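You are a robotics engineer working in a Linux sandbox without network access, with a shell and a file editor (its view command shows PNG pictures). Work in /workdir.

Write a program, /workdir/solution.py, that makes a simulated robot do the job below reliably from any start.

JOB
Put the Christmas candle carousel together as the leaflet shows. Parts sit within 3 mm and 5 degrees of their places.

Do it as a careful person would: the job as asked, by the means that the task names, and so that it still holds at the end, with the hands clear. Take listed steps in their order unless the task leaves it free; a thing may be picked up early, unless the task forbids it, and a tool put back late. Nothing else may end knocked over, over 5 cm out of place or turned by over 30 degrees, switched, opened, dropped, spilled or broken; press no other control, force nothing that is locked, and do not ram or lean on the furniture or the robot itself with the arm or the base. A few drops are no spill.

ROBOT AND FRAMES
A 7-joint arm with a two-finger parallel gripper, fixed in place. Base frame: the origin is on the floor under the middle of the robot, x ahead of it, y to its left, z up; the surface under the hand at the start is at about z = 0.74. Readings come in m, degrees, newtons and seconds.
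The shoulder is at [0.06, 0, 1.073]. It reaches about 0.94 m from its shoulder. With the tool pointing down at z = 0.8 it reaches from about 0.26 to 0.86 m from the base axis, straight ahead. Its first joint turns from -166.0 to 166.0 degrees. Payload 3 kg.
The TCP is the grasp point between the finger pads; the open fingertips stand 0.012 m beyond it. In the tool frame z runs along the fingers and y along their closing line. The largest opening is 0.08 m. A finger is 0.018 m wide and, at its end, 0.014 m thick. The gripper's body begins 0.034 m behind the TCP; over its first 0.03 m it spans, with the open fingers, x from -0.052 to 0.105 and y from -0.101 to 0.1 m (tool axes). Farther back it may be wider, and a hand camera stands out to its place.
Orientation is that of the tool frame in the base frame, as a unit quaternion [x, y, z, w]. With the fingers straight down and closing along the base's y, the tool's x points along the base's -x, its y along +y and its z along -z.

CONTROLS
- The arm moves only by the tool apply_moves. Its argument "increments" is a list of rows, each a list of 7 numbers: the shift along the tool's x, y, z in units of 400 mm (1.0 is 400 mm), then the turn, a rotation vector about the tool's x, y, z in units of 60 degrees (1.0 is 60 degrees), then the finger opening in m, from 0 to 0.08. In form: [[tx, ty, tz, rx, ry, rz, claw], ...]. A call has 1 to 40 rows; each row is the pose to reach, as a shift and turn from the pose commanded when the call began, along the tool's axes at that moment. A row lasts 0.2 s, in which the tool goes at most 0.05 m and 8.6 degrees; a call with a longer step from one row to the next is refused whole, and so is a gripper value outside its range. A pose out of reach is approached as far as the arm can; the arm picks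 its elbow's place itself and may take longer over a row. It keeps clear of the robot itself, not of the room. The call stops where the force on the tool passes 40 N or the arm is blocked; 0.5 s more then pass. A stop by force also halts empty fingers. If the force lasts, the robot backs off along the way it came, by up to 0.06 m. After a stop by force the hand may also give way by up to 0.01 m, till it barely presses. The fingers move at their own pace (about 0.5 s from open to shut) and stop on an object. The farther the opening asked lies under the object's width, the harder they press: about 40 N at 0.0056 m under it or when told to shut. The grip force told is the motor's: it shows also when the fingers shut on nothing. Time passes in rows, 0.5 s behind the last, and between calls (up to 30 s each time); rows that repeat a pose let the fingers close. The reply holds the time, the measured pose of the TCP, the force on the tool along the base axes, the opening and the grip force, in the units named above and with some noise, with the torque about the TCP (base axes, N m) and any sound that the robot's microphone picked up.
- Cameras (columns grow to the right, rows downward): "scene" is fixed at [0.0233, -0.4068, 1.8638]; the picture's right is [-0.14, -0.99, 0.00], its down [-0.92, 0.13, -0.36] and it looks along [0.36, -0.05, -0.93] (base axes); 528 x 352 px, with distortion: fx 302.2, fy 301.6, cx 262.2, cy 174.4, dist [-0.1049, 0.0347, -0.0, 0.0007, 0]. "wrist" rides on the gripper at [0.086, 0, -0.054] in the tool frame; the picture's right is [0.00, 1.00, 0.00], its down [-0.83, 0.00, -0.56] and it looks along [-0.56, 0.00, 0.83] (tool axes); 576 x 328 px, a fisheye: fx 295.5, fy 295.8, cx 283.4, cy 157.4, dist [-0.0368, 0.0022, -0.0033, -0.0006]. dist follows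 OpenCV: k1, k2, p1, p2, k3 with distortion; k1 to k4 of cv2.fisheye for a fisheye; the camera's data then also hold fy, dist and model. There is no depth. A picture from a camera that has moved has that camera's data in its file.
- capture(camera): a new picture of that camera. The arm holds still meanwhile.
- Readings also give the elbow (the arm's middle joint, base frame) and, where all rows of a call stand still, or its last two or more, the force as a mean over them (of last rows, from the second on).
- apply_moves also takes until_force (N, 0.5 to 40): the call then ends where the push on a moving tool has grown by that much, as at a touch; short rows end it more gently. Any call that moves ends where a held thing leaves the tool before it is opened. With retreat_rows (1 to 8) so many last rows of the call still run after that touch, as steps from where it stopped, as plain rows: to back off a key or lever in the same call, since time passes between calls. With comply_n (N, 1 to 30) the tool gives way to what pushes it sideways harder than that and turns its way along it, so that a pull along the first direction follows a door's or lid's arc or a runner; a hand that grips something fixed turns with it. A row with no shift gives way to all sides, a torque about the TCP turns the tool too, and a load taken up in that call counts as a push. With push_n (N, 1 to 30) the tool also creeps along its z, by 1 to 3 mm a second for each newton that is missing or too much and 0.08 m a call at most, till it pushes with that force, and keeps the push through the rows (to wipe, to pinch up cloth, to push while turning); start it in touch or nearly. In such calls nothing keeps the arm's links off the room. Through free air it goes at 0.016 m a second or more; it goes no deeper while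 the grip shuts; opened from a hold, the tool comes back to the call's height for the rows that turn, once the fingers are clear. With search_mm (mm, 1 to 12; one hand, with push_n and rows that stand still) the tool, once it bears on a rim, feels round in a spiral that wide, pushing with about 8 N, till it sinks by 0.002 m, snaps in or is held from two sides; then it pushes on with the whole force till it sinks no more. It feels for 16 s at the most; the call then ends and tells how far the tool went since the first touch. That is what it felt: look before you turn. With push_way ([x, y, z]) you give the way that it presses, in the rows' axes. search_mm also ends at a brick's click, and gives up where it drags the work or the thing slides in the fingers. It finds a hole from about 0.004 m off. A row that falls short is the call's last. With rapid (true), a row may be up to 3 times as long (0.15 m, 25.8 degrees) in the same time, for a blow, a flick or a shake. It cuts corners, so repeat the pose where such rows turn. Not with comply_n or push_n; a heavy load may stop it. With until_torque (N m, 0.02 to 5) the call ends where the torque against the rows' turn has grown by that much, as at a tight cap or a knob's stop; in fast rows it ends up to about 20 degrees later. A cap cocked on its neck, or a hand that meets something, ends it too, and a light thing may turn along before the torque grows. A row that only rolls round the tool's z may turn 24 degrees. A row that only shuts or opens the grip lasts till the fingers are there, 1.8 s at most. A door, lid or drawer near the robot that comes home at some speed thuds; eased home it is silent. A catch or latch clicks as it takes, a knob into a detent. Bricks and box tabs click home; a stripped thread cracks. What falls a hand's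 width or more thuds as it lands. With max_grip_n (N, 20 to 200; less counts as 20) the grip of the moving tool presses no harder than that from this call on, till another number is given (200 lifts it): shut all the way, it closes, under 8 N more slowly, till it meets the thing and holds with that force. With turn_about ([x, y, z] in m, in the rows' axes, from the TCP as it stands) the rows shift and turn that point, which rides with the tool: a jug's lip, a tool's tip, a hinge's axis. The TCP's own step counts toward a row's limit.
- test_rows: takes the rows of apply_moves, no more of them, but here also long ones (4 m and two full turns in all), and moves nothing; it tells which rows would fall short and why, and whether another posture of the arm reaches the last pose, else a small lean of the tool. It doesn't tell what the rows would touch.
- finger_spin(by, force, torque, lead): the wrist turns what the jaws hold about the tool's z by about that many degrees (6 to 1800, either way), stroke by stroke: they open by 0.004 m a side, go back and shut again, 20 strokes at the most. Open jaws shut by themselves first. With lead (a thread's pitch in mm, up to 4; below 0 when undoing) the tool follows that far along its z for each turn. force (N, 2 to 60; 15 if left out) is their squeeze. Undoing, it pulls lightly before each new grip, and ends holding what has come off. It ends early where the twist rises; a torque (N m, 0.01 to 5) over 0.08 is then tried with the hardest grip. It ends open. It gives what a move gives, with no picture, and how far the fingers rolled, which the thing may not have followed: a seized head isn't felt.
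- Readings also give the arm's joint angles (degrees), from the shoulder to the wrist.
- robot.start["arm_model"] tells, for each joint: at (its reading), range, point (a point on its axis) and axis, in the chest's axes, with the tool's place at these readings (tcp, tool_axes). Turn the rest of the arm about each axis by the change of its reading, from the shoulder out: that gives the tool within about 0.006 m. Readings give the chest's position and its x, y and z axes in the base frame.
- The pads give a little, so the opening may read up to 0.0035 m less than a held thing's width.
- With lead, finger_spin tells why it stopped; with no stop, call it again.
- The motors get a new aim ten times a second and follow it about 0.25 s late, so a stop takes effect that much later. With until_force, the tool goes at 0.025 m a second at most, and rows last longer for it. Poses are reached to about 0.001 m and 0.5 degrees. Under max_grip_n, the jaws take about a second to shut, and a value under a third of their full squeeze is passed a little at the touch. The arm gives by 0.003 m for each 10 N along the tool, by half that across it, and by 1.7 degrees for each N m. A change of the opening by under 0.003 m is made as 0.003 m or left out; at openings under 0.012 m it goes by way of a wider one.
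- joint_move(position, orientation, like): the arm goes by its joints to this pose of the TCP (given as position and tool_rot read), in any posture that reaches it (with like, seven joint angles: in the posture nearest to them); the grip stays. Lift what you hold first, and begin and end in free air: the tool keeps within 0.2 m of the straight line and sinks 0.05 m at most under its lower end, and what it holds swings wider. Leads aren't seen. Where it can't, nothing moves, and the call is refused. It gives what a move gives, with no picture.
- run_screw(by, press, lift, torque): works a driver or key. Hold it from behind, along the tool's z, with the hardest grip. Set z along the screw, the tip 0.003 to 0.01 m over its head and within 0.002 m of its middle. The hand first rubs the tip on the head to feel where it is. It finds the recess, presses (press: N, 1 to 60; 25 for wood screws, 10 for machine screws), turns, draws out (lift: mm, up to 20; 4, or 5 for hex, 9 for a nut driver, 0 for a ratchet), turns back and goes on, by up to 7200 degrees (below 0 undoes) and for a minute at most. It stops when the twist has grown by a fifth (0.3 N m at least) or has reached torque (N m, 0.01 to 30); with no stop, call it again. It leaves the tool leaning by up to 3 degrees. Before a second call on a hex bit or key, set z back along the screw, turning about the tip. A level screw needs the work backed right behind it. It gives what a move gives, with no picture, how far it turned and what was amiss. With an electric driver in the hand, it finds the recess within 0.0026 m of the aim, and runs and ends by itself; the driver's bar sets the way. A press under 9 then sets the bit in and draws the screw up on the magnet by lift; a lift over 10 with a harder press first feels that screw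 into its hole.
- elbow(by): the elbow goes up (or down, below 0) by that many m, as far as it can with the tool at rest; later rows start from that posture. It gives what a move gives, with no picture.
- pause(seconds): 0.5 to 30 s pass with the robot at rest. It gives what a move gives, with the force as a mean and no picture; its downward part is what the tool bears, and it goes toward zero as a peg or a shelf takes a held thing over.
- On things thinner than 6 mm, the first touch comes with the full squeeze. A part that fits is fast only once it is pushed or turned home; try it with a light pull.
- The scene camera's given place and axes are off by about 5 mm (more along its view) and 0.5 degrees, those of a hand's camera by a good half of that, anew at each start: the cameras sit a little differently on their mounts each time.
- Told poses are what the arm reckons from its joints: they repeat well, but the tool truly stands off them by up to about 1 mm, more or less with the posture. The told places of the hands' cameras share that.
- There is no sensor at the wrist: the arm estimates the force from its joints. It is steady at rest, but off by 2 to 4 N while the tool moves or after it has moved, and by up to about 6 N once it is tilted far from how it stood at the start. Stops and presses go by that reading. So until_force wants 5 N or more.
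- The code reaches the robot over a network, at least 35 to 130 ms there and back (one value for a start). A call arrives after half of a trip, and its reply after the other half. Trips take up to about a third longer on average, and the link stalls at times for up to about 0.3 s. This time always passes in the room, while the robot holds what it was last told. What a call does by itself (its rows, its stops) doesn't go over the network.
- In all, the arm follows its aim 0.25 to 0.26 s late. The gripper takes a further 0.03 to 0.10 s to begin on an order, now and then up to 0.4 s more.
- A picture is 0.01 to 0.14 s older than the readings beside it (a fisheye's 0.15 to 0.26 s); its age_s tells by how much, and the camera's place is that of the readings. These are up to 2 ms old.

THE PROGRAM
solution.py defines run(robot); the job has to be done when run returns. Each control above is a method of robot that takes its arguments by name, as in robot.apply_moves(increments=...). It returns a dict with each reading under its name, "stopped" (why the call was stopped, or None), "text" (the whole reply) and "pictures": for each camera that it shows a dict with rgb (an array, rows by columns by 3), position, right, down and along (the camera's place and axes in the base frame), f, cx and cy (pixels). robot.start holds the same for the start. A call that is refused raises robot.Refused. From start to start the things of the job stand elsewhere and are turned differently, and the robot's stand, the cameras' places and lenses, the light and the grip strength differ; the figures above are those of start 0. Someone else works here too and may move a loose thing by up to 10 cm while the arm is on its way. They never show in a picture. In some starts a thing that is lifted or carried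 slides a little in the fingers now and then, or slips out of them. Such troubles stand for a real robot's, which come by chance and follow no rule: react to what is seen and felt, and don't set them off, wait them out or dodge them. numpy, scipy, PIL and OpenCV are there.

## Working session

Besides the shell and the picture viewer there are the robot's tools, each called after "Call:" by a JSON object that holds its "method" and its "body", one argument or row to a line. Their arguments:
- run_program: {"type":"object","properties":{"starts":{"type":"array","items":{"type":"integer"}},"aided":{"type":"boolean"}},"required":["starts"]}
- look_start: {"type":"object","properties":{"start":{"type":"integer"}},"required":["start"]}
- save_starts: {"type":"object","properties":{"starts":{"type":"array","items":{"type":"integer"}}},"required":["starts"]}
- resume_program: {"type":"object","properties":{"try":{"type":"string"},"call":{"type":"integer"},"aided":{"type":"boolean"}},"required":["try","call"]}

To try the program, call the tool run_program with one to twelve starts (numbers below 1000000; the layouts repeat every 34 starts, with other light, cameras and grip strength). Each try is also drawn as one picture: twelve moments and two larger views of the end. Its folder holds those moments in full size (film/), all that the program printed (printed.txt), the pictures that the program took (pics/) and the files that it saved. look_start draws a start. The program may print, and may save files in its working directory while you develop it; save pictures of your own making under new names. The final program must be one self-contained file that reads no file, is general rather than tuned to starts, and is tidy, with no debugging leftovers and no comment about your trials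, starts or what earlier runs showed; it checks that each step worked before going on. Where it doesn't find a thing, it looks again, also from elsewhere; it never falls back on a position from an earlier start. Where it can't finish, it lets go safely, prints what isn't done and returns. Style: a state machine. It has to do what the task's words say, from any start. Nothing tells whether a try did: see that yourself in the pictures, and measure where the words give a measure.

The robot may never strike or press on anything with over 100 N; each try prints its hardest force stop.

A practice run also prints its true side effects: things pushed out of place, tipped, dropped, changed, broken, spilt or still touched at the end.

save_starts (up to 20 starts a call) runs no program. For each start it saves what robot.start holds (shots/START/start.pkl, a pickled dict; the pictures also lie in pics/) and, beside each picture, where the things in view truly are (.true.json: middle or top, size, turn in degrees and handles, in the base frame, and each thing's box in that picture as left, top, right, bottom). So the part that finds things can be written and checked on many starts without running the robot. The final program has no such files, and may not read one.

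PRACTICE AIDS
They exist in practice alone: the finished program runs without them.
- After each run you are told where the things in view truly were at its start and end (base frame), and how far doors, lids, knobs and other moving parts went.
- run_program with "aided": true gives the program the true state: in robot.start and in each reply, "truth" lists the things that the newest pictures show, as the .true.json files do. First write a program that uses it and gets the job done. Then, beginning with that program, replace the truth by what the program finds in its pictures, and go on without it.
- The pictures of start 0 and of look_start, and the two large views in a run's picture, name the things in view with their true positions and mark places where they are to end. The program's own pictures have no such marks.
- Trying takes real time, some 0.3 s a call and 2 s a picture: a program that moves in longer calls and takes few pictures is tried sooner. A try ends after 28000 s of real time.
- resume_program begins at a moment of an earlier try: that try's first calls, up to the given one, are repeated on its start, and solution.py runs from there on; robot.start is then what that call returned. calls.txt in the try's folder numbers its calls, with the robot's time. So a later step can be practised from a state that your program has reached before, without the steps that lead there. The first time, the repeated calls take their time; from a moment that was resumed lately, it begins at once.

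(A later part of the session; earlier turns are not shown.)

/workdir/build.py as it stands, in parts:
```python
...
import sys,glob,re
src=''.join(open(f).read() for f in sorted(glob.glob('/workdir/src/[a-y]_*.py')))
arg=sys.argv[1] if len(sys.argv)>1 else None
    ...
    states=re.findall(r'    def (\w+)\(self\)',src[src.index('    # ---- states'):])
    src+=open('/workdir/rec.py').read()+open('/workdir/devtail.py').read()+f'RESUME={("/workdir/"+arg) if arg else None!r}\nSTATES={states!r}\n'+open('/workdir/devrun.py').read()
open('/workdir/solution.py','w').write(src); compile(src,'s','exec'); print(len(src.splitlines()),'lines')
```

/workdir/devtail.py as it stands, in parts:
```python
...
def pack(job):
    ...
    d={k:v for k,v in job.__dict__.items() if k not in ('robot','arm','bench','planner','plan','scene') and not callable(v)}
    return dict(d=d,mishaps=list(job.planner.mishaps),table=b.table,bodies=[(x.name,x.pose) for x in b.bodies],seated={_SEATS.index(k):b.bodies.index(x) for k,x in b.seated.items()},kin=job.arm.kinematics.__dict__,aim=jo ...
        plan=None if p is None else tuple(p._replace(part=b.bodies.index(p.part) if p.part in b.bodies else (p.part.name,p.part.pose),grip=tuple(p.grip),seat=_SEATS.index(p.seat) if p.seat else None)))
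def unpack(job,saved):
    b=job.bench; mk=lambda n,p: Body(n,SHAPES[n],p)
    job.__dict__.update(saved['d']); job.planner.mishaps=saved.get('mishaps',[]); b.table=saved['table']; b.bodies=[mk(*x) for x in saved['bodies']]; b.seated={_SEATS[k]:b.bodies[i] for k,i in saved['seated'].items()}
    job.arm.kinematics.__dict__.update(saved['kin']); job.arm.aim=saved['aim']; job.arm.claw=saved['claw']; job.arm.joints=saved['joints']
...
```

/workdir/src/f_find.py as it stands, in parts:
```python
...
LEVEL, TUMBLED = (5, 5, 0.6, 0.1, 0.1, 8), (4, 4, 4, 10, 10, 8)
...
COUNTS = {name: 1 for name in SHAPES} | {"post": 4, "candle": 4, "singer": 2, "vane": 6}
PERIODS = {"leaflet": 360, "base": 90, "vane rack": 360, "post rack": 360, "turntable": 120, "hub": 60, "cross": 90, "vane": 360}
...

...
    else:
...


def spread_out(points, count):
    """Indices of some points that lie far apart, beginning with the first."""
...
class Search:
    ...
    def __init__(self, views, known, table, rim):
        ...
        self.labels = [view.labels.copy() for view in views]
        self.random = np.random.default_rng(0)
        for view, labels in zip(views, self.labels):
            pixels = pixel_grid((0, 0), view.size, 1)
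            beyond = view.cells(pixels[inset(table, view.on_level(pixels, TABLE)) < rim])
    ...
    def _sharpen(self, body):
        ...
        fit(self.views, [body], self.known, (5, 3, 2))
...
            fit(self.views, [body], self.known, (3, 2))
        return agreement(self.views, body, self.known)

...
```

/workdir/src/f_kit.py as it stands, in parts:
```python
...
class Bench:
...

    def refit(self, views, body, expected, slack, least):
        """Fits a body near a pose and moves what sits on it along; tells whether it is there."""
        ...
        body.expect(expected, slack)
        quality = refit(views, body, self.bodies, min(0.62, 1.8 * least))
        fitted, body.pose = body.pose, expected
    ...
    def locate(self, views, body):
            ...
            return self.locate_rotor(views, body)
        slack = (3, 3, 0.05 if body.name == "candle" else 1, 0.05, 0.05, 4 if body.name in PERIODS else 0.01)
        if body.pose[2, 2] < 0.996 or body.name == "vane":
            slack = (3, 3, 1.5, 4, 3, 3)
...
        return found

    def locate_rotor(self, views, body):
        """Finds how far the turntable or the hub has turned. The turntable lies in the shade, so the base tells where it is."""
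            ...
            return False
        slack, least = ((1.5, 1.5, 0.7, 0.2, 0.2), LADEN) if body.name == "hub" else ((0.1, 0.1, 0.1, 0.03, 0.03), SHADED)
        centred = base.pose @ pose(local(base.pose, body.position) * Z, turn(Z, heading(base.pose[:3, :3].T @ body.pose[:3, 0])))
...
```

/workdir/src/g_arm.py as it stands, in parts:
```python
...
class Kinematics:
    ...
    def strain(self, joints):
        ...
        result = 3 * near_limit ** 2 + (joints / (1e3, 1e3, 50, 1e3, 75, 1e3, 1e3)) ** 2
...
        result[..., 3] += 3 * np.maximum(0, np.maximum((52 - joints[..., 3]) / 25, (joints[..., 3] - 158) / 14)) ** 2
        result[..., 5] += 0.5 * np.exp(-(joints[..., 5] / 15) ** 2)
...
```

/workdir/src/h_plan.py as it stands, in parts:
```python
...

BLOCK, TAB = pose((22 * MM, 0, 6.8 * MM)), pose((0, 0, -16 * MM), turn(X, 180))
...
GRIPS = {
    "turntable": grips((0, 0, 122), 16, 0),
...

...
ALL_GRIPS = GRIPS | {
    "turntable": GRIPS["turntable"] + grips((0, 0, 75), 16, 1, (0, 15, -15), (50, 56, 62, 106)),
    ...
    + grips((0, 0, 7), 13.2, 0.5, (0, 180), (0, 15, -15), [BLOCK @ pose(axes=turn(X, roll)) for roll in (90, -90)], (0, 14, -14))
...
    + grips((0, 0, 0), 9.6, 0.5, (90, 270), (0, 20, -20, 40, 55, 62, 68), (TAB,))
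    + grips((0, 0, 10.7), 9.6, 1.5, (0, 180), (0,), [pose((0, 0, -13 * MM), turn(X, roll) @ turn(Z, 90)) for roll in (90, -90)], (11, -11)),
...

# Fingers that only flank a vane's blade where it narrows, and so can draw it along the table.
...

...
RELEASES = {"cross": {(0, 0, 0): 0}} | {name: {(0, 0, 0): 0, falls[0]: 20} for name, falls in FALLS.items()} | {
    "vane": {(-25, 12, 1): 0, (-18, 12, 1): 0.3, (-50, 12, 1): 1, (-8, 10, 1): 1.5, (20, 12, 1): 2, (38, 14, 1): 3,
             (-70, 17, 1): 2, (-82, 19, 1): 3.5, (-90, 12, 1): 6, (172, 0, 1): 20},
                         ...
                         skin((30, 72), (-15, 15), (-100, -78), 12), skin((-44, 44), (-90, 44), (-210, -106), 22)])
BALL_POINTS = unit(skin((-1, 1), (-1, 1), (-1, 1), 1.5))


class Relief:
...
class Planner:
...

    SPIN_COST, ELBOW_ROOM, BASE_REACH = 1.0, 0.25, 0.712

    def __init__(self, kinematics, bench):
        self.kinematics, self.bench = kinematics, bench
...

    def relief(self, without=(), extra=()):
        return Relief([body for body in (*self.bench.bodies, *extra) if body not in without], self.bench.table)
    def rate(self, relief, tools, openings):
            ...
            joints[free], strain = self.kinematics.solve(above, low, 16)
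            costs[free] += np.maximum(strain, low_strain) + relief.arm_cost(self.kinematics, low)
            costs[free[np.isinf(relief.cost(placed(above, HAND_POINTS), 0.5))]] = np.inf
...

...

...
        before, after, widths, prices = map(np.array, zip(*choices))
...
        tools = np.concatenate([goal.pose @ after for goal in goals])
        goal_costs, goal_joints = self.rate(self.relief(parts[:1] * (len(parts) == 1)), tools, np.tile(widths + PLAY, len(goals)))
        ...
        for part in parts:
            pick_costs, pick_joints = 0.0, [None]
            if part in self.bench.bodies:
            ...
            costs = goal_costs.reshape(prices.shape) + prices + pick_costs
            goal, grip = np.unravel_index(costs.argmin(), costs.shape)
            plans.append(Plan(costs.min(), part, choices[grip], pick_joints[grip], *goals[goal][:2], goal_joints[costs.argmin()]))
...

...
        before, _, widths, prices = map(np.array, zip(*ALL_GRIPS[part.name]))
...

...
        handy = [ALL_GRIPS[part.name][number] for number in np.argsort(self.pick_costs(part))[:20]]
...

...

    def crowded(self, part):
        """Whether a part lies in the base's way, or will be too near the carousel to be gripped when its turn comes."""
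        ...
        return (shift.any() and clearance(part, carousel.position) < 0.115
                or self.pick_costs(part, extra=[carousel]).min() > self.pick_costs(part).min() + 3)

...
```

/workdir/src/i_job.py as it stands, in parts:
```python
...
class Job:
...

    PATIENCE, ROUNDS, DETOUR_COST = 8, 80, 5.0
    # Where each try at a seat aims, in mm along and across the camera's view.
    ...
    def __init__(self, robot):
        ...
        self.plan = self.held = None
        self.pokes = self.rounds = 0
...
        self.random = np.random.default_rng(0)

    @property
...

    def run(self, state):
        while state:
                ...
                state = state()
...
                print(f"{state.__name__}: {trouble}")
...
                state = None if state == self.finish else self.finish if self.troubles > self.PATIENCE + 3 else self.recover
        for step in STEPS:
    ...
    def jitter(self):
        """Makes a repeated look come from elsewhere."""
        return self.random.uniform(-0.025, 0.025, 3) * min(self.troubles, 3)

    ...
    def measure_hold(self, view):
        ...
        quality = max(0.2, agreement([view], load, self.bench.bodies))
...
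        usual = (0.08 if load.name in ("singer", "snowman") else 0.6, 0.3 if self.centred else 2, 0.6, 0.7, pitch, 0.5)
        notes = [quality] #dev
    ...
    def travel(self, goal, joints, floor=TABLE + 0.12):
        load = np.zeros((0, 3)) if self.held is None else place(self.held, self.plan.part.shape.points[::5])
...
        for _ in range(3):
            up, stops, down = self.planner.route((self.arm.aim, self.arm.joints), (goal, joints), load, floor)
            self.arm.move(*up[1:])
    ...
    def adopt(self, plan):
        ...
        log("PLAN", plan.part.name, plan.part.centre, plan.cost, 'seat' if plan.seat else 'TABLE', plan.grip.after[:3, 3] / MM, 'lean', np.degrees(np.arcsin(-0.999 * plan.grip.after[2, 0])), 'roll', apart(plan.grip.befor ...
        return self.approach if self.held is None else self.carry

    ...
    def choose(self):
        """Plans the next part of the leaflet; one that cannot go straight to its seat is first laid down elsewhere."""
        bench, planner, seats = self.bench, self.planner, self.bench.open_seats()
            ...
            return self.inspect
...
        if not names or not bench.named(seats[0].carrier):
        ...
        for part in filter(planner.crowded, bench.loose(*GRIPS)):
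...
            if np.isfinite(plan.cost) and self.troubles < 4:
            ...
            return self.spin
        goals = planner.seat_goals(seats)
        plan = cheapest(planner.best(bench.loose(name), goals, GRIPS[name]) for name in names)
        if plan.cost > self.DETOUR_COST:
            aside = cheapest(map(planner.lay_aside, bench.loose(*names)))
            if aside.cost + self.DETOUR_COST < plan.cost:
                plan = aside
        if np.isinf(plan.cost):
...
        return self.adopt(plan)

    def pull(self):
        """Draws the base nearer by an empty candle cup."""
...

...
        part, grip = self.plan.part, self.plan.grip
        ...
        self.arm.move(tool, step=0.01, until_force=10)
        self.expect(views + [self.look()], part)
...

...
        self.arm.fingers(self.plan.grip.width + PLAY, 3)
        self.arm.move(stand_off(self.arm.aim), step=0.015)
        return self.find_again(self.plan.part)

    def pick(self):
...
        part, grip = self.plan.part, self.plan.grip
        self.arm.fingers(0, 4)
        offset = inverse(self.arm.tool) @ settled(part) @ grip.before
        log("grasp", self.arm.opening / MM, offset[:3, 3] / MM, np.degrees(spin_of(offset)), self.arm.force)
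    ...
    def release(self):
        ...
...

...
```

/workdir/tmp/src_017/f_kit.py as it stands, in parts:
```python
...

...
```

```bash
cd /workdir && rm -rf tmp/src_017 && cp -r src tmp/src_017 && cat > tmp/e1.py <<'E'
import sys; sys.path.insert(0,'/workdir')
from ed import *
# flip rule
cut('f_find.py','        if body.name == "vane" and abs(body.pose[2, 2]) > 0.5:','        return agreement(self.views, body, self.known)','''        if body.name == "vane":
            choose_side(self.views, body, self.known)
            fit(self.views, [body], self.known, (3, 2))
''')
sub('f_find.py','def spread_out(points','''def choose_side(views, vane, others):
    """A vane looks much the same from both sides. Lying flat it stands on its tab if there is room; on its edge it shows the tab."""
    sides = sorted((vane.pose, vane.pose @ BLADE @ pose(axes=turn(X, 180)) @ inverse(BLADE)), key=lambda frame: -frame[2, 2])
    if sides[0][2, 2] > 0.5:
        vane.pose = sides[0] if place(sides[0], vane.shape.points)[:, 2].min() > TABLE - 7 * MM else sides[1]
    else:
        rest = [other for other in others if other is not vane]
        vane.pose = max(sides, key=lambda frame: agreement(views, Body(vane.name, vane.shape, frame), rest))


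def spread_out(points''')
cut('f_kit.py','        if body.pose[2, 2] < 0.996 or body.name == "vane":','    def locate_rotor','''        slack = (3, 3, 0.05 if body.name == "candle" else 1, 0.05, 0.05, 4 if body.name in PERIODS else 0.01)
        if body.pose[2, 2] < 0.996 or body.name == "vane":
            slack = (3, 3, 1.5, 4, 3, 3)
        found = self.refit(views, body, settled(body), slack, FOUND if self.stack(body) == [body] else LADEN)
        if body.name == "vane":
            choose_side(views, body, self.bodies)
        return found

''')
sub('f_kit.py','((1.5, 1.5, 0.7, 0.2, 0.2), FOUND)','((1.5, 1.5, 0.7, 0.2, 0.2), LADEN)')
sub('f_kit.py','0.03, 0.03), 0.22)','0.03, 0.03), SHADED)')
sub('f_kit.py','slack, least=FOUND):','slack, least):')
sub('f_kit.py','self.bodies, least + 0.17)','self.bodies, min(0.62, 1.8 * least))')
sub('f_find.py','FOUND = 0.45\n','# The least agreement for a thing to count as seen: in plain view, with parts on it, in the shade of others.\nFOUND, LADEN, SHADED = 0.45, 0.33, 0.22\n')
# arm
sub('g_arm.py','        result[..., 3] += 3 *','        result[..., 0] += np.maximum(0, (np.abs(joints[..., 0]) - 105) / 18) ** 2\n        result[..., 3] += 3 *')
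# grips
sub('h_plan.py','''BLOCK, ROOT, TAB = pose((22 * MM, 0, 6.8 * MM)), BLADE @ pose((15.2 * MM, 0, 0)), pose((0, 0, -16 * MM), turn(X, 180))
''','''BLOCK, TAB = pose((22 * MM, 0, 6.8 * MM)), pose((0, 0, -16 * MM), turn(X, 180))
ROOT, WAIST = BLADE @ pose((15.6 * MM, 0, -2.1 * MM), turn(Y, -6)), BLADE @ pose((63 * MM, 0, 0), turn(X, 13))
''')
sub('h_plan.py','''    + grips((0, 0, 15.2), 39.9, 1, (90, 270), (0,), (ROOT,)) + grips((0, 0, 17.5), 39.9, 2, (90, 270), (20, -20, 38, -38), (ROOT,))
    + grips((0, 0, 8.5), 34, 3, (0, 180), (0, 18, -18, 30, -30, 40, -40, 50), (BLADE @ pose((63 * MM, 0, 0), turn(X, 13)),))
''','''    + grips((0, 0, 14.4), 39.9, 1, (90, 270), (0,), (ROOT,)) + grips((0, 0, 16.9), 39.9, 2, (90, 270), (20, -20, 38, -38), (ROOT,))
''')
sub('h_plan.py','RELEASES = {"cross"','''LOOSE_GRIPS = [grip for height in (5, 6, 7, 8, 9)
               for grip in grips((0, 0, height), 30.5, height / 2, (0, 180), (0, 18, -18, 30, -30, 40, -40, 50), (WAIST,))]
RELEASES = {"cross"''')
sub('h_plan.py','''# All grips, with those that serve only to lay a part down elsewhere; and the rests in which it may be let go there, with prices.
''','''# All grips, with those that serve only to lay a part down elsewhere.
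''')
sub('h_plan.py','LOOSE_GRIPS = [','\n# Fingers that only flank a vane\'s blade where it narrows, and so can draw it along the table.\nLOOSE_GRIPS = [')
sub('h_plan.py','RELEASES = {"cross"','\n# The rests in which a part may be let go on the table, with prices.\nRELEASES = {"cross"')
# mishaps instead of whim
sub('h_plan.py','''        self.random = np.random.default_rng(0)

    def relief''','''        self.mishaps = []

    def relief''')
sub('h_plan.py','''        return costs[back], joints[back]

    def best(self, parts, goals, choices, whim=0.0):
        """The cheapest plan to bring one of some like parts to one of the goals; `whim` is a random extra price on grips."""
        before, after, widths, prices = map(np.array, zip(*choices))
        prices = prices + whim * self.random.random(len(prices)) + np.array([[goal.cost] for goal in goals])
''','''        return (costs + self.wariness(tools))[back], joints[back]

    def wariness(self, tools):
        """A price on poses like those at which things have gone wrong again and again."""
        repeats = sum(np.exp(-np.sum(((tools - mishap) / (0.5, 0.5, 0.5, 0.15)) ** 2, (1, 2))) for mishap in self.mishaps)
        return 2 * np.maximum(0, repeats - 0.7)

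    def best(self, parts, goals, choices):
        """The cheapest plan to bring one of some like parts to one of the goals."""
        before, after, widths, prices = map(np.array, zip(*choices))
        prices = prices + np.array([[goal.cost] for goal in goals])
''')
cut('h_plan.py','    def pick_costs(self','    def crowded','''    def pick_costs(self, part, without=(), extra=()):
        before, _, widths, prices = map(np.array, zip(*ALL_GRIPS[part.name]))
        return prices + self.rate(self.relief([part, *without], extra), settled(part) @ before, widths + PLAY)[0]

    def lay_aside(self, part):
        handy = [ALL_GRIPS[part.name][number] for number in np.argsort(self.pick_costs(part))[:20]]
        return self.best([part], self.table_goals(part), handy)

    def remedies(self, part):
        """Plans that help with a part that cannot be gripped: to draw it nearer, or to lay aside what keeps the hand from it."""
        way = 0.07 * unit(part.pose[:3, 0] * (1, 1, 0))
        if part.name == "vane" and way @ (self.kinematics.shoulder - part.centre) > 0:
            yield self.best([part], [Goal(None, shifted(settled(part), way), 0.0)], LOOSE_GRIPS)
        hindering = sorted(self.bench.loose(*GRIPS), key=lambda other: np.linalg.norm(other.centre - part.centre))[1:9]
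        least = self.pick_costs(part, hindering).min()
        for other in hindering[::-1]:
            rest = [body for body in hindering if body is not other]
            if self.pick_costs(part, rest).min() <= least + 4:
                hindering = rest
        yield from map(self.lay_aside, hindering)

''')
sub('h_plan.py','self.pick_costs(part, [carousel])','self.pick_costs(part, extra=[carousel])')
# job
sub('i_job.py','''        self.troubles = self.pokes = self.rounds = 0

''','''        self.pokes = self.rounds = 0
        self.destination = self.arm.tool
        self.random = np.random.default_rng(0)

    @property
    def troubles(self):
        """How often things went wrong since a part was last seated."""
        return len(self.planner.mishaps)

''')
sub('i_job.py','''            except (Trouble, self.robot.Refused) as trouble:
                print(f"{state.__name__}: {trouble}")
                self.troubles += 1
''','''            except (Trouble, self.robot.Refused, ValueError, IndexError) as trouble:
                print(f"{state.__name__}: {trouble}")
                log(__import__("traceback").format_exc()[-700:]) if isinstance(trouble, (ValueError, IndexError)) else 0
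                self.planner.mishaps.append(self.destination)
''')
sub('i_job.py','self.planner.random.uniform','self.random.uniform')
sub('i_job.py','''        for _ in range(3):
            up, stops''','''        self.destination = goal
        for _ in range(3):
            up, stops''')
sub('i_job.py','        self.troubles = 0\n','        self.planner.mishaps.clear()\n')
sub('i_job.py','names, whim = [name for name in seats[0].names if bench.loose(name)], 0.7 * max(0, self.troubles - 1)','names = [name for name in seats[0].names if bench.loose(name)]')
sub('i_job.py','plan = planner.lay_aside(part, whim)','plan = planner.lay_aside(part)')
sub('i_job.py','GRIPS[name], whim)','GRIPS[name])')
sub('i_job.py','''planner.lay_aside(part, whim) for part in bench.loose(*names))
            if aside.cost + self.DETOUR_COST < plan.cost:
                plan = aside
''','''map(planner.lay_aside, bench.loose(*names)))
            if aside.cost + self.DETOUR_COST < plan.cost:
                plan = aside
        if np.isinf(plan.cost):
            plan = cheapest(itertools.chain([plan], *map(planner.remedies, bench.loose(*names))))
''')
sub('i_job.py','return self.pick if self.held is None','return self.approach if self.held is None')
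sub('i_job.py','''    def pick(self):
        """Looks at the part from close by, grips it and lifts it."""''','''    def approach(self):
        """Looks at the part from close by and sets the open fingers round it."""''')
sub('i_job.py','''        self.expect(views + [self.look()], part)
        self.arm.fingers(0, 4)
''','''        self.expect(views + [self.look()], part)
        if apart(tool, settled(part) @ grip.before)[0] > 1.5 * MM:
            self.arm.move(settled(part) @ grip.before, step=0.003, until_force=10)
        return self.draw if any(grip is loose for loose in LOOSE_GRIPS) else self.pick

    def draw(self):
        """Draws a vane along the table till the hand can reach it."""
        self.arm.fingers(self.plan.grip.width, 3)
        self.arm.move(shifted(self.arm.aim, (self.plan.goal - self.plan.part.pose)[:3, 3] * (1, 1, 0)), step=0.006, until_force=10)
        self.arm.fingers(self.plan.grip.width + PLAY, 3)
        self.arm.move(stand_off(self.arm.aim), step=0.015)
        return self.find_again(self.plan.part)

    def pick(self):
        """Grips the part, lifts it and sees how it lies in the fingers."""
        part, grip = self.plan.part, self.plan.grip
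        self.arm.fingers(0, 4)
''')
sub('i_job.py','''        depth, pitch, plain = (0.6, 1, 0.06) if load.name in PERIODS else (0.08, 0.03, 0.1)
        usual = (depth, 0.3''','''        pitch, plain = (1, 0.06) if load.name in PERIODS else (0.03, 0.1)
        usual = (0.08 if load.name in ("singer", "snowman") else 0.6, 0.3''')
sub('/workdir/devtail.py',"return dict(d=d,","return dict(d=d,mishaps=list(job.planner.mishaps),")
sub('/workdir/devtail.py',"b.table=saved['table'];","job.planner.mishaps=saved.get('mishaps',[]); b.table=saved['table'];")
E
python3 tmp/e1.py && python3 build.py && ./nt.sh 17 33 | grep "PLAN\|PRINT\|SEATED" | head -12; ./nt.sh 17 9 | grep "PLAN\|PRINT" | tail -22 | head -4;  ./nt.sh 17 20 0 330| grep "PLAN\|PRINT\|SEATED\|locate singer"; cat tmp/w5.py
```

```text
1985 lines
28 PLAN vane [0.639 0.556 0.747] 1.08 TABLE [15.20 -6.42 20.38] lean -24.97 roll 0.00 [48 57 -6 70 -10 44 22] [65 18 0 132 2 41 94]
57 PLAN vane [0.448 0.610 0.762] 0.15 TABLE [22.00 0.00 13.80] lean 9.99 roll 0.00 [59 41 -1 96 -2 37 15] [94 45 -3 88 -9 70 61]
86 PLAN turntable [0.641 0.171 0.815] 0.03 seat [0.00 0.00 122.00] lean -0.00 roll 0.00 [16 20 0 114 0 45 16] [40 24 0 106 -0 51 -19]
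114 SEATED turntable pokes 0 -56.71
114 PLAN singer [0.643 0.043 0.770] 2.00 seat [0.00 0.00 46.00] lean 39.95 roll 0.00 [4 48 0 78 1 94 -179] [25 50 8 72 22 87 -140]
145 SEATED singer pokes 0 -56.49
159 PLAN snowman [0.721 0.103 0.767] 2.61 seat [0.00 0.00 41.00] lean 34.96 roll 0.00 [-10 42 14 95 32 53 -119] [33 60 4 53 9 100 -160]
190 SEATED snowman pokes 0 -56.36
204 PRINT choose: there is no way to handle the singer
215 PRINT choose: there is no way to handle the singer
223 PRINT choose: there is no way to handle the singer
256 PRINT choose: there is no way to handle the singer
513 PLAN vane [0.689 -0.243 0.748] 1.78 seat [22.00 0.00 13.80] lean -9.99 roll 19.00 [-28 58 6 65 15 76 88] [-64 -1 -1 133 11 46 100]
542 PLAN vane [0.573 0.011 0.748] 2.25 seat [22.00 0.00 13.80] lean -0.00 roll 19.00 [7 20 -8 149 1 -10 -109] [-61 -3 0 135 -0 49 -188]
572 PLAN vane [0.249 -0.231 0.745] 7.89 seat [22.00 0.00 13.80] lean 9.99 roll 14.00 [-150 24 53 169 -81 -4 -106] [-61 3 -1 128 -12 41 60]
573 PRINT pick: the arm finds no clear way
29 PLAN vane [0.361 0.290 0.747] 1.11 TABLE [15.20 -6.42 20.38] lean 24.97 roll 0.00 [40 13 4 142 14 39 -9] [7 29 1 113 2 49 -83]
58 PLAN vane [0.415 0.571 0.762] 0.20 TABLE [22.00 0.00 13.80] lean 9.99 roll 0.00 [60 33 -1 109 -2 31 16] [104 62 -5 57 -13 78 41]
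88 PLAN turntable [0.520 0.183 0.815] 0.05 seat [0.00 0.00 122.00] lean -0.00 roll 0.00 [22 4 0 138 -0 38 30] [44 16 0 117 -0 47 -15]
116 SEATED turntable pokes 0 -48.44
116 PLAN snowman [0.570 0.260 0.767] 3.38 seat [0.00 0.00 41.00] lean 34.96 roll 0.00 [76 35 -41 138 14 -11 34] [45 50 0 70 -0 95 -180]
147 SEATED snowman pokes 0 -48.34
147 PLAN singer [0.901 0.266 0.770] 4.85 seat [0.00 0.00 46.00] lean 34.96 roll 0.00 [11 72 11 48 12 29 -38] [21 25 15 120 45 43 -121]
155 locate singer [0.88 -0.32 -0.03] [-0.03 -0.02 0.00] 0.92
159 locate singer [-0.29 -0.26 0.30] [0.02 -0.05 0.00] 0.85
178 SEATED singer pokes 0 -48.28
192 PLAN singer [0.775 0.314 0.770] 3.16 TABLE [0.00 0.00 46.00] lean -0.00 roll 0.00 [24 60 0 58 -0 62 -28] [17 13 0 141 -0 26 17]
198 locate singer [0.00 0.00 -0.00] [0.00 0.00 -0.00] 0.00
198 PRINT pick: the singer is not where it was
208 PRINT choose: there is no way to handle the singer
216 PRINT choose: there is no way to handle the singer
249 PLAN singer [0.776 0.313 0.768] 3.56 TABLE [0.00 0.00 46.00] lean -0.00 roll 0.00 [24 60 0 57 -0 62 -27] [17 13 0 141 -0 26 17]
254 locate singer [-0.00 0.00 1.88] [0.09 -0.03 0.00] 0.00
254 PRINT pick: the singer is not where it was
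264 PRINT choose: there is no way to handle the singer
272 PRINT choose: there is no way to handle the singer
305 PLAN singer [0.776 0.313 0.768] 5.39 TABLE [0.00 0.00 46.00] lean -0.00 roll 0.00 [24 60 0 57 -0 62 -18] [17 13 0 141 -0 26 2]
310 locate singer [-0.48 0.28 1.86] [-0.13 -0.18 0.00] 0.83
314 locate singer [-0.11 0.16 -0.00] [0.03 -0.04 0.00] 0.82
from w4 import *
import dev
for name in sys.argv[1:]:
  out=[]
  for r in (16,17):
    for e in episodes(r,name):
        c,h=e['holds'][0]; j=state_after(r,e['s'],c)
        if j.held is None or len(e['holds'])<3: continue
        nominal=inverse(pose(h[0]*MM,spin(np.radians(h[1]))))@j.held; held=nominal; qs=[]
        for c,h in e['holds'][:3]:
            j=state_after(r,e['s'],c); j.held=held; j.centred=True; v=viewat(r,e['s'],c,j); dev.log=lambda *a:qs.append(a[3][:4]); j.measure_hold(v); held=j.held
        up=pose(v.tool[:3,3],hand_axes(heading(v.tool[:3,1])-90))
        d=(local(up,(v.tool@held)[:3,3])-local(up,(v.tool@nominal)[:3,3]))/MM; out.append([*d,*np.mean(qs,0)])
        if np.abs(d).max()>1.2: print(name,r,e['s'],c,e['pokes'],d.round(1),np.round(qs,2).tolist())
  print(name,len(out),np.mean(out,0).round(2),np.std(out,0).round(2))
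```

```bash
cd /workdir && grep -c "mishaps" src/i_job.py && python3 pv.py 17 20 1 3 - 198 254 310 && cat > tmp/x1.py <<'E'
import sys; sys.path.insert(0,'/workdir')
from dev import *
for a in sys.argv[2:]:
    s,c=map(int,a.split(':')); j=jobat(int(sys.argv[1]),s,c,'choose'); j.__dict__.pop('troubles',None); t=time.time()
    try:
        st=j.choose(); print(a,st.__name__,round(time.time()-t,1),'s')
        if st==j.approach:
            up,stops,down=j.planner.route((j.arm.aim,j.arm.joints),(stand_off(settled(j.plan.part)@j.plan.grip.before),j.plan.pick_joints),np.zeros((0,3)),TABLE+0.12); print(len(up),len(stops),len(down))
    except Trouble as e: print(a,e)
E
python3 tmp/x1.py 17 33:204 9:572 20:192 25:717 16:649 12:28
```

```text
3
PLAN post [0.816 0.233 0.805] 0.05 TABLE [0.00 0.00 97.00] lean -0.00 roll 0.00 [17 60 0 50 0 70 27] [15 20 0 119 0 41 -0]
33:204 approach 6.8 s
2 2 3
PLAN vane [0.249 -0.231 0.745] 8.46 seat [22.00 0.00 13.80] lean -0.00 roll 30.00 [-95 5 20 164 -102 -3 -57] [-64 6 -0 124 0 50 50]
9:572 approach 2.8 s
9:572 the arm finds no clear way
PLAN singer [0.775 0.314 0.770] 3.16 TABLE [0.00 0.00 46.00] lean -0.00 roll 0.00 [24 60 0 58 -0 62 -28] [17 13 0 141 -0 26 17]
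20:192 approach 2.5 s
2 2 5
PLAN vane [0.405 0.817 0.745] 5.63 TABLE [63.00 -4.31 12.12] lean -23.18 roll 0.00 [75 70 -13 58 -18 18 -136] [87 58 -23 84 -16 6 -130]
25:717 approach 1.1 s
2 2 7
PLAN vane [0.037 0.588 0.755] 4.48 TABLE [0.00 -10.70 -13.00] lean 87.44 roll 11.00 [105 25 -10 128 -42 33 -50] [92 39 -0 94 -3 73 -144]
16:649 approach 1.1 s
1 2 3
PLAN vane [0.613 0.498 0.747] 1.14 TABLE [14.09 -5.16 17.68] lean -24.97 roll 0.00 [42 45 -2 92 -4 30 5] [60 13 0 143 0 30 90]
12:28 approach 2.8 s
1 2 2
```

View /workdir/tmp/a.png

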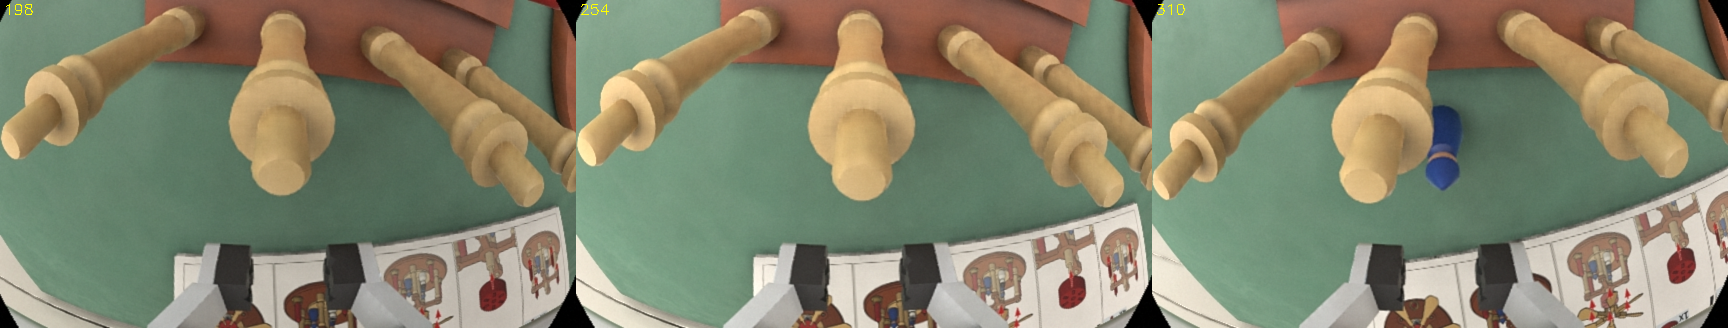

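```bash
cd /workdir && cat > tmp/e2.py <<'E'
import sys; sys.path.insert(0,'/workdir')
from ed import *
sub('h_plan.py','''    def best(self, parts, goals, choices):
        """The cheapest plan to bring one of some like parts to one of the goals."""
        before, after, widths, prices = map(np.array, zip(*choices))
        prices = prices + np.array([[goal.cost] for goal in goals])
''','''    def rate_picks(self, part, choices, without=(), extra=()):
        """Like rate, for grips on a part that lies on the table; the camera should see the part on the way."""
        before, _, widths, prices = map(np.array, zip(*choices))
        relief, tools = self.relief([part, *without], extra), settled(part) @ before
        costs, joints = self.rate(relief, tools, widths + PLAY)
        sight = placed(tools, SIGHT * (0.086, 0, -0.054)) + SIGHT * STANDOFF * Z
        return costs + prices + 3 * (relief.cost(sight) > 1), joints

    def best(self, parts, goals, choices):
        """The cheapest plan to bring one of some like parts to one of the goals."""
        _, after, widths, _ = map(np.array, zip(*choices))
''')
cut('h_plan.py','            pick_costs, pick_joints = 0.0, [None]','            goal, grip = np.unravel','''            pick_costs, pick_joints = self.rate_picks(part, choices) if part in self.bench.bodies else (0.0, [None])
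            costs = goal_costs.reshape(len(goals), -1) + [[goal.cost] for goal in goals] + pick_costs
''')
cut('h_plan.py','    def pick_costs(self','    def lay_aside','''    def pick_costs(self, part, without=(), extra=()):
        return self.rate_picks(part, ALL_GRIPS[part.name], without, extra)[0]

''')
sub('h_plan.py','BALL_POINTS = unit(skin((-1, 1), (-1, 1), (-1, 1), 1.5))\n','BALL_POINTS = unit(skin((-1, 1), (-1, 1), (-1, 1), 1.5))\nSIGHT = np.linspace(0.2, 0.9, 12)[:, None]\n')
E
python3 tmp/e2.py; python3 tmp/x1.py 17 20:192; python3 - <<'E'
from dev import *
j=jobat(17,9,572,'choose'); P=j.planner
for v in j.bench.loose('vane'):
    print(v.centre, Rotation.from_matrix(v.pose[:3,:3]).as_euler('xyz',True), np.linalg.norm((place(v.pose,(0.022,0,0))-P.kinematics.shoulder)[:2]))
    c,jo=P.rate_picks(v,ALL_GRIPS['vane'])
    for i in np.argsort(c)[:5]:
        g=ALL_GRIPS['vane'][i]; t=stand_off(settled(v)@g.before); print('  ',round(c[i],2),g.after[:3,3]/MM,jo[i].round(),P.kinematics.strain(jo[i]).sum().round(2),len(P.ladder(P.relief(),HAND_POINTS,t,jo[i])))
    p=P.lay_aside(v); print(p.cost)
E
```

```text
PLAN singer [0.775 0.314 0.770] 6.16 TABLE [0.00 0.00 46.00] lean -0.00 roll 0.00 [24 60 0 58 -0 62 -28] [17 13 0 141 -0 26 17]
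20:192 approach 2.2 s
2 2 5
[ 0.5049 -0.3436  0.7541] [172.8774  -0.2462 110.5301] 0.5838976170835102
   0.88 [  0.   0. -16.] [-34.  32.  -5. 110. -11.  45. -50.] 0.05 10
   2.37 [  0.   0. -16.] [  9.  47. -50. 109.  33.  50. 102.] 1.54 10
   4.31 [  0.   0. -16.] [ 20.  70. -67.  98.  37.  70. 104.] 2.5 10
   inf [22.   0.  13.8] [0. 0. 0. 0. 0. 0. 0.] 19.6 1
   inf [22.   0.  13.8] [0. 0. 0. 0. 0. 0. 0.] 19.6 1
20.896176261526822
[ 0.2486 -0.2309  0.745 ] [-38.6196   8.0772  83.4259] 0.3162687545392406
   4.11 [22.   0.  14.8] [-74.   2.   7. 162.  42.  40. -15.] 0.6 10
   5.26 [22.   0.  14.8] [-46.  -2. -13. 167.  56.  26. -21.] 2.8 10
   5.36 [14.0948 -5.1649 17.6761] [ -28.   -1.  -15.  168.   79.    5. -117.] 4.11 1
   5.41 [14.0948 -5.1649 17.6761] [-25.  -1. -18. 168.  79.   5.  64.] 4.16 1
   5.63 [22.   0.  14.8] [-66.  -1.   7. 168.  97.  23. -61.] 4.41 10
4.383591434332812
```

```bash
cd /workdir && cat > tmp/e3.py <<'E'
import sys; sys.path.insert(0,'/workdir')
from ed import *
sub('h_plan.py','''            costs[free] += np.maximum(strain, low_strain) + relief''','''            strain = np.maximum(strain, low_strain)
            costs[free] += strain + np.maximum(0, strain - 3) ** 2 + relief''')
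cut('h_plan.py','    def remedies(self','    def crowded','''    def remedies(self, part):
        """Plans for a part that is hard to grip: to draw it nearer, or to lay aside what keeps the hand from it."""
        hindering = sorted(self.bench.loose(*GRIPS), key=lambda other: np.linalg.norm(other.centre - part.centre))[1:9]
        least = self.pick_costs(part, hindering).min()
        if part.name == "vane" and least > self.DETOUR_COST:
            yield self.best([part], [Goal(None, shifted(settled(part), 0.07 * unit(part.pose[:3, 0] * (1, 1, 0))), 0.0)], LOOSE_GRIPS)
        for other in hindering[::-1]:
            rest = [body for body in hindering if body is not other]
            if self.pick_costs(part, rest).min() <= least + 3.5:
                hindering = rest
        yield from map(self.lay_aside, hindering)

    def detour(self, part):
        """The first step toward a handier place for a part."""
        plan = self.lay_aside(part)
        if plan.cost > self.DETOUR_COST:
            plan = cheapest([plan] + [other._replace(cost=other.cost + self.DETOUR_COST) for other in self.remedies(part)])
        return plan._replace(cost=plan.cost + self.DETOUR_COST)

    def fill(self, seats, names):
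        """The plan for the next of these seats; a part that cannot go straight there makes a detour."""
        goals = self.seat_goals(seats)
        plan = cheapest(self.best(self.bench.loose(name), goals, GRIPS[name]) for name in names)
        return plan if plan.cost < self.DETOUR_COST else cheapest([plan, *map(self.detour, self.bench.loose(*names))])

''')
sub('h_plan.py','SPIN_COST, ELBOW_ROOM, BASE_REACH = 1.0, 0.25, 0.712','SPIN_COST, DETOUR_COST, ELBOW_ROOM, BASE_REACH = 1.0, 5.0, 0.25, 0.712')
sub('i_job.py','PATIENCE, ROUNDS, DETOUR_COST = 8, 80, 5.0','PATIENCE, ROUNDS = 8, 80')
sub('i_job.py','plan = planner.lay_aside(part)','plan = planner.detour(part)')
cut('i_job.py','        goals = planner.seat_goals(seats)\n','    def pull(self)','''        return self.adopt(planner.fill(seats, names))

''')
sub('i_job.py','"""Plans the next part of the leaflet; one that cannot go straight to its seat is first laid down elsewhere."""','"""Makes room where that is needed, and otherwise plans the next part of the leaflet."""')
E
python3 tmp/e3.py; python3 tmp/x1.py 17 33:204 9:572 20:192 25:717 16:617 28:721; cd tmp; python3 w5.py candle post singer snowman | cut -c1-200; cat v6.py
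```

```text
PLAN post [0.816 0.233 0.805] 10.05 TABLE [0.00 0.00 97.00] lean -0.00 roll 0.00 [17 60 0 50 0 70 27] [15 20 0 119 0 41 -0]
33:204 approach 7.5 s
2 2 3
PLAN vane [0.249 -0.231 0.745] 8.91 seat [22.00 0.00 13.80] lean -0.00 roll 30.00 [-95 5 20 164 -102 -3 -57] [-64 6 -0 124 0 50 50]
9:572 approach 3.1 s
9:572 the arm finds no clear way
PLAN post [0.741 0.268 0.806] 10.07 TABLE [0.00 0.00 97.00] lean -0.00 roll 0.00 [21 43 0 80 -0 57 32] [17 5 0 141 -0 33 17]
20:192 approach 5.0 s
2 2 3
PLAN vane [0.405 0.817 0.745] 15.63 TABLE [63.00 -4.31 12.12] lean -23.18 roll 0.00 [75 70 -13 58 -18 18 -136] [87 58 -23 84 -16 6 -130]
25:717 approach 1.2 s
2 2 7
PLAN vane [0.177 0.670 0.756] 15.33 TABLE [0.00 0.00 -16.00] lean -19.98 roll 0.00 [63 48 14 88 26 43 -98] [68 57 11 77 34 103 47]
16:617 approach 1.5 s
1 2 5
PLAN vane [0.568 0.581 0.748] 6.47 seat [22.00 0.00 15.80] lean 9.99 roll 30.00 [52 74 -1 33 -2 80 75] [15 31 20 86 -14 75 -191]
28:721 approach 1.9 s
2 2 6
candle 16 6 416 0 [-1.8 -0.2  0.5] [[0.75, 0.89, 0.88, 0.89], [0.79, 0.79, 0.79, 0.78], [0.75, 0.75, 0.75, 0.75]]
candle 16 6 445 0 [-1.7 -0.5  0. ] [[0.66, 0.82, 0.81, 0.85], [0.75, 0.77, 0.77, 0.78], [0.63, 0.69, 0.69, 0.71]]
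candle 16 6 475 0 [-1.3 -0.4 -2.7] [[0.57, 0.84, 0.84, 0.85], [0.6, 0.73, 0.73, 0.75], [0.57, 0.57, 0.57, 0.6]]
candle 16 10 476 0 [-1.1 -0.4 -1.3] [[0.34, 0.76, 0.76, 0.72], [0.6, 0.77, 0.77, 0.77], [0.66, 0.62, 0.62, 0.71]]
candle 16 12 384 0 [-1.7  0.2  0. ] [[0.65, 0.89, 0.89, 0.92], [0.74, 0.74, 0.73, 0.72], [0.58, 0.59, 0.59, 0.59]]
candle 16 12 467 0 [-2.   0.5  0.5] [[0.69, 0.86, 0.85, 0.87], [0.72, 0.72, 0.72, 0.73], [0.62, 0.67, 0.67, 0.66]]
candle 16 13 492 0 [-1.8 -0.1  0.5] [[0.78, 0.88, 0.88, 0.9], [0.63, 0.65, 0.65, 0.67], [0.77, 0.79, 0.79, 0.8]]
candle 16 13 521 0 [-2.  -0.5  0.1] [[0.56, 0.89, 0.88, 0.9], [0.75, 0.74, 0.74, 0.75], [0.73, 0.76, 0.77, 0.79]]
candle 16 13 551 0 [-0.7 -0.4 -2. ] [[0.38, 0.89, 0.91, 0.89], [0.55, 0.61, 0.6, 0.62], [0.53, 0.52, 0.53, 0.53]]
candle 16 14 362 0 [-2.2  0.1 -1.3] [[0.63, 0.87, 0.88, 0.87], [0.68, 0.83, 0.85, 0.81], [0.83, 0.83, 0.83, 0.83]]
candle 16 14 391 0 [-2.4  0.2  0.4] [[0.69, 0.84, 0.82, 0.84], [0.76, 0.76, 0.76, 0.77], [0.64, 0.69, 0.69, 0.7]]
candle 16 14 420 0 [-2.3 -0.2  1.1] [[0.72, 0.83, 0.82, 0.82], [0.75, 0.78, 0.79, 0.8], [0.73, 0.76, 0.79, 0.8]]
candle 16 14 450 0 [-2.   0.2  2. ] [[0.33, 0.52, 0.53, 0.56], [0.51, 0.65, 0.64, 0.67], [0.43, 0.5, 0.5, 0.53]]
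candle 17 0 494 0 [-1.9 -0.1  0.5] [[0.77, 0.85, 0.84, 0.85], [0.83, 0.81, 0.81, 0.83], [0.7, 0.71, 0.71, 0.74]]
candle 17 0 523 0 [-2.1  0.2  0.8] [[0.75, 0.85, 0.85, 0.86], [0.7, 0.72, 0.72, 0.72], [0.77, 0.77, 0.76, 0.76]]
candle 17 0 552 0 [-1.5  0.2  0.2] [[0.73, 0.85, 0.84, 0.85], [0.71, 0.79, 0.79, 0.8], [0.71, 0.71, 0.7, 0.72]]
candle 17 0 582 0 [2.1 0.1 0.7] [[0.2, 0.31, 0.27, 0.36], [0.4, 0.45, 0.48, 0.33], [0.44, 0.44, 0.48, 0.27]]
candle 17 2 418 0 [-1.7 -0.1  0.2] [[0.72, 0.85, 0.85, 0.87], [0.79, 0.83, 0.84, 0.83], [0.81, 0.83, 0.83, 0.83]]
candle 17 2 478 0 [-2.3 -0.6  0.7] [[0.77, 0.9, 0.89, 0.91], [0.81, 0.82, 0.82, 0.83], [0.72, 0.81, 0.8, 0.82]]
candle 17 7 479 0 [-1.2 -0.2 -2.1] [[0.64, 0.88, 0.88, 0.89], [0.8, 0.79, 0.8, 0.8], [0.68, 0.7, 0.71, 0.73]]
candle 17 7 508 0 [-1.3 -0.4 -3.1] [[0.54, 0.89, 0.89, 0.9], [0.67, 0.82, 0.82, 0.82], [0.73, 0.77, 0.76, 0.81]]
candle 17 12 426 0 [-1.4  0.1 -0.1] [[0.6, 0.86, 0.85, 0.88], [0.36, 0.44, 0.45, 0.46], [0.35, 0.38, 0.38, 0.39]]
candle 17 12 456 0 [-1.7  0.2  0.2] [[0.63, 0.84, 0.83, 0.86], [0.73, 0.74, 0.76, 0.76], [0.56, 0.56, 0.56, 0.58]]
candle 17 12 486 0 [-1.3  0.4 -0.1] [[0.55, 0.91, 0.91, 0.91], [0.81, 0.81, 0.81, 0.83], [0.75, 0.76, 0.76, 0.77]]
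candle 17 15 357 0 [-1.5 -0.4 -1.5] [[0.37, 0.88, 0.88, 0.91], [0.71, 0.78, 0.79, 0.8], [0.84, 0.82, 0.82, 0.85]]
candle 17 15 416 0 [-1.2 -0.6 -1.8] [[0.56, 0.9, 0.89, 0.9], [0.8, 0.81, 0.82, 0.82], [0.7, 0.72, 0.73, 0.7]]
candle 17 15 446 0 [-2.1 -0.3  0.3] [[0.72, 0.9, 0.9, 0.91], [0.54, 0.76, 0.77, 0.78], [0.58, 0.59, 0.59, 0.62]]
candle 17 16 344 0 [-2.4  0.   0.8] [[0.71, 0.85, 0.85, 0.87], [0.84, 0.86, 0.86, 0.87], [0.71, 0.73, 0.73, 0.73]]
candle 17 16 373 2 [-2.3  0.4  0.9] [[0.76, 0.84, 0.84, 0.86], [0.67, 0.71, 0.71, 0.71], [0.57, 0.64, 0.65, 0.64]]
candle 17 16 419 0 [-2.   0.1  0.8] [[0.75, 0.85, 0.84, 0.86], [0.55, 0.55, 0.55, 0.53], [0.59, 0.61, 0.61, 0.63]]
candle 17 16 448 0 [-2.   0.3  3.1] [[0.26, 0.36, 0.35, 0.47], [0.23, 0.37, 0.48, 0.34], [0.2, 0.19, 0.19, 0.31]]
candle 17 20 579 0 [-0.7 -0.5 -1.4] [[0.44, 0.85, 0.86, 0.85], [0.78, 0.82, 0.82, 0.83], [0.75, 0.77, 0.77, 0.77]]
candle 17 25 449 0 [-0.9 -0.4 -1.6] [[0.64, 0.86, 0.85, 0.82], [0.64, 0.66, 0.66, 0.63], [0.62, 0.64, 0.64, 0.66]]
candle 17 28 421 0 [-2.3 -0.2  0.5] [[0.58, 0.87, 0.87, 0.89], [0.68, 0.76, 0.76, 0.78], [0.76, 0.77, 0.76, 0.77]]
candle 17 28 451 0 [-1.3  0.2 -0. ] [[0.67, 0.8, 0.8, 0.85], [0.52, 0.63, 0.62, 0.64], [0.55, 0.57, 0.58, 0.61]]
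candle 17 28 482 0 [-2.1  0.1  0.6] [[0.77, 0.87, 0.85, 0.87], [0.45, 0.45, 0.44, 0.5], [0.56, 0.58, 0.57, 0.6]]
candle 17 28 512 0 [-1.6 -0.   0.9] [[0.66, 0.76, 0.76, 0.75], [0.56, 0.65, 0.65, 0.6], [0.59, 0.61, 0.58, 0.62]]
candle 64 [-1.23 -0.09 -0.27  0.64  0.73  0.73  0.74] [0.77 0.29 1.04 0.12 0.11 0.11 0.11]
post 68 [ 0.27 -0.01  0.34  0.82  0.86  0.86  0.87] [0.34 0.33 0.31 0.05 0.03 0.03 0.03]
singer 16 9 105 0 [ 2.3 -0.5 -0.3] [[0.47, 0.62, 0.72, 0.73], [0.79, 0.79, 0.79, 0.79], [0.75, 0.75, 0.76, 0.76]]
singer 34 [ 0.07 -0.08 -0.11  0.62  0.68  0.69  0.69] [0.43 0.33 0.34 0.06 0.05 0.05 0.05]
snowman 16 7 96 0 [0.1 1.4 0. ] [[0.33, 0.82, 0.83, 0.83], [0.77, 0.78, 0.78, 0.79], [0.75, 0.75, 0.76, 0.76]]
snowman 17 7 79 0 [ 6.1 -0.4 -0.7] [[0.24, 0.53, 0.86, 0.86], [0.65, 0.69, 0.7, 0.69], [0.71, 0.73, 0.72, 0.71]]
snowman 17 20 140 0 [-0.1 -0.6  1.3] [[0.39, 0.7, 0.71, 0.72], [0.22, 0.65, 0.66, 0.68], [0.64, 0.65, 0.65, 0.65]]
snowman 19 [ 0.34 -0.07 -0.    0.55  0.63  0.63  0.64] [1.36 0.46 0.45 0.05 0.06 0.07 0.07]
import sys; sys.path.insert(0,'/workdir'); sys.path.insert(0,'/workdir/tmp')
from t7 import *
def resurvey(r,s):
    j=jobat(r,s,40,'choose'); n=int(os.path.basename(j.file)[:4])
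    views=[viewat(r,s,c,j) for c in caps(r,s) if c<=n]
    j.bench.bodies=[]; j.bench.seek(views); return j,views
if __name__=='__main__':
  for s in map(int,sys.argv[2:]):
    j,views=resurvey(int(sys.argv[1]),s)
    print(s,j.bench.missing(),[(b.name[0],*Rotation.from_matrix(b.pose[:3,:3]).as_euler('xyz',True)[:2].round().astype(int).tolist(),round((place(b.pose,b.shape.points)[:,2].min()-TABLE)/MM),round(float(agreement(views,b,j.bench.bodies)),2)) for b in j.bench.named('vane','cross')])
```

```bash
cd /workdir/tmp && cat w4.py | head -30; cat > x2.py <<'E'
from w4 import *
import dev
name=sys.argv[1]; data=[]
for r in (16,17):
    for e in episodes(r,name):
        c,h=e['holds'][0]; j=state_after(r,e['s'],c)
        if j.held is None or len(e['holds'])<3: continue
        j.held=inverse(pose(h[0]*MM,spin(np.radians(h[1]))))@j.held
        data.append((viewat(r,e['s'],c,j),j))
sheet([draw(v,[v.hand[-1]],crop='auto',size=400,others=j.bench.bodies) for v,j in data[5::11]],3)
rows=[]
for v,j in data:
    b=v.hand[-1]; e=match_edges(v,b,j.bench.bodies,4); err,_=edge_terms(v,b,e)
    d=np.linalg.norm(place(b.pose,e.points)-v.eye,axis=1)
    rows.append(np.c_[e.points[:,2]/MM,np.linalg.norm(e.points[:,:2],axis=1)/MM,-err*e.outward*d/v.focal[0]/MM,np.abs(e.normals[:,1])][(e.found>0.5)&(e.outward!=0)])
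rows=np.vstack(rows)
for lo,hi in ((-1,0.01),(0.01,4),(4,10),(10,20),(20,30),(30,40),(40,50),(50,60),(60,65.3),(65.3,69),(69,71.9),(71.9,73)):
    m=(rows[:,0]>lo)&(rows[:,0]<=hi); print(lo,hi,m.sum(),rows[m,2].mean().round(2),rows[m,2].std().round(2))
E
python3 x2.py candle
```

```text
import sys; sys.path.insert(0,'/workdir'); sys.path.insert(0,'/workdir/tmp')
from hv import *
def episodes(r,name):
    for s in starts_of(r):
        cur=None
        for l in open(rundir(r,s)+'/notes.txt'):
            w=l.split()
            if w[1]=='PLAN': cur=dict(s=s,name=w[2],plan=l,holds=[],bad=False,lower=[])
            elif cur and w[1]=='hold': cur['holds'].append((int(w[0]),[np.array(x.split(),float) for x in re.findall(r'\[([^\]]*)\]',l)]))
            elif cur and w[1]=='lower': cur['lower'].append(np.array(re.findall(r'\[([^\]]*)\]',l)[0].split(),float))
            elif cur and w[1]=='PRINT': cur['bad']=True
            elif cur and w[1]=='SEATED' and cur['name']==name and 'None' not in cur['plan']: cur['pokes']=int(w[4]); yield cur
if __name__=='__main__':
  ims=[]
  for name in ('singer','snowman'):
    n=0
    for r in (16,17):
      for e in episodes(r,name):
        tot=sum(h[1][3] for h in e['holds'][:3]); 
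        if name=='singer': print(r,e['s'],e['pokes'],tot.round(1),[h[1][2][0] for h in e['holds'][:3]],e['lower'][-1][2])
        c,h=e['holds'][0]
        if e['pokes']==0 and not e['bad'] and np.abs(tot).max()<0.8 and n<3:
            n+=1; j=state_after(r,e['s'],c); v=viewat(r,e['s'],c,j); b=v.hand[-1]
            eye=local(b.pose,v.eye); side=unit(np.cross(Z,eye)); K=11
            zz,yy=np.mgrid[64:-3:-1/K,-15:15:1/K]
            im=v.sample(v.project(place(b.pose,(zz[...,None]*Z+yy[...,None]*side)*MM)))[:,:,::-1]
            im=np.ascontiguousarray(np.clip(im*1.5,0,255).astype('u1'))
            for x,y,z0,z1,r0,r1,_ in b.shape.cones/MM:
                for sg in (-1,1): cv2.line(im,(int((15+sg*r0)*K),int((64-z0)*K)),(int((15+sg*r1)*K),int((64-z1)*K)),(0,255,255),1)
            for z in range(0,64,5): cv2.putText(im,f'-{z}',(0,int((64-z)*K)+4),0,0.4,(0,0,255))
-1 0.01 984 -0.65 0.41
0.01 4 350 -0.13 0.41
4 10 582 -0.02 0.41
10 20 1058 0.05 0.31
20 30 931 0.09 0.26
30 40 686 0.13 0.23
40 50 0 nan nan
50 60 0 nan nan
60 65.3 0 nan nan
65.3 69 12 0.01 0.5
69 71.9 149 0.15 0.4
71.9 73 70 0.2 0.3/workdir/tmp/x2.py:18: RuntimeWarning: Mean of empty slice.
  m=(rows[:,0]>lo)&(rows[:,0]<=hi); print(lo,hi,m.sum(),rows[m,2].mean().round(2),rows[m,2].std().round(2))
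numpy/_core/_methods.py:144: RuntimeWarning: invalid value encountered in scalar divide
  ret = ret.dtype.type(ret / rcount)
numpy/_core/_methods.py:222: RuntimeWarning: Degrees of freedom <= 0 for slice
  ret = _var(a, axis=axis, dtype=dtype, out=out, ddof=ddof,
numpy/_core/_methods.py:180: RuntimeWarning: invalid value encountered in divide
  arrmean = um.true_divide(arrmean, div, out=arrmean,
numpy/_core/_methods.py:214: RuntimeWarning: invalid value encountered in scalar divide
  ret = ret.dtype.type(ret / rcount)
```

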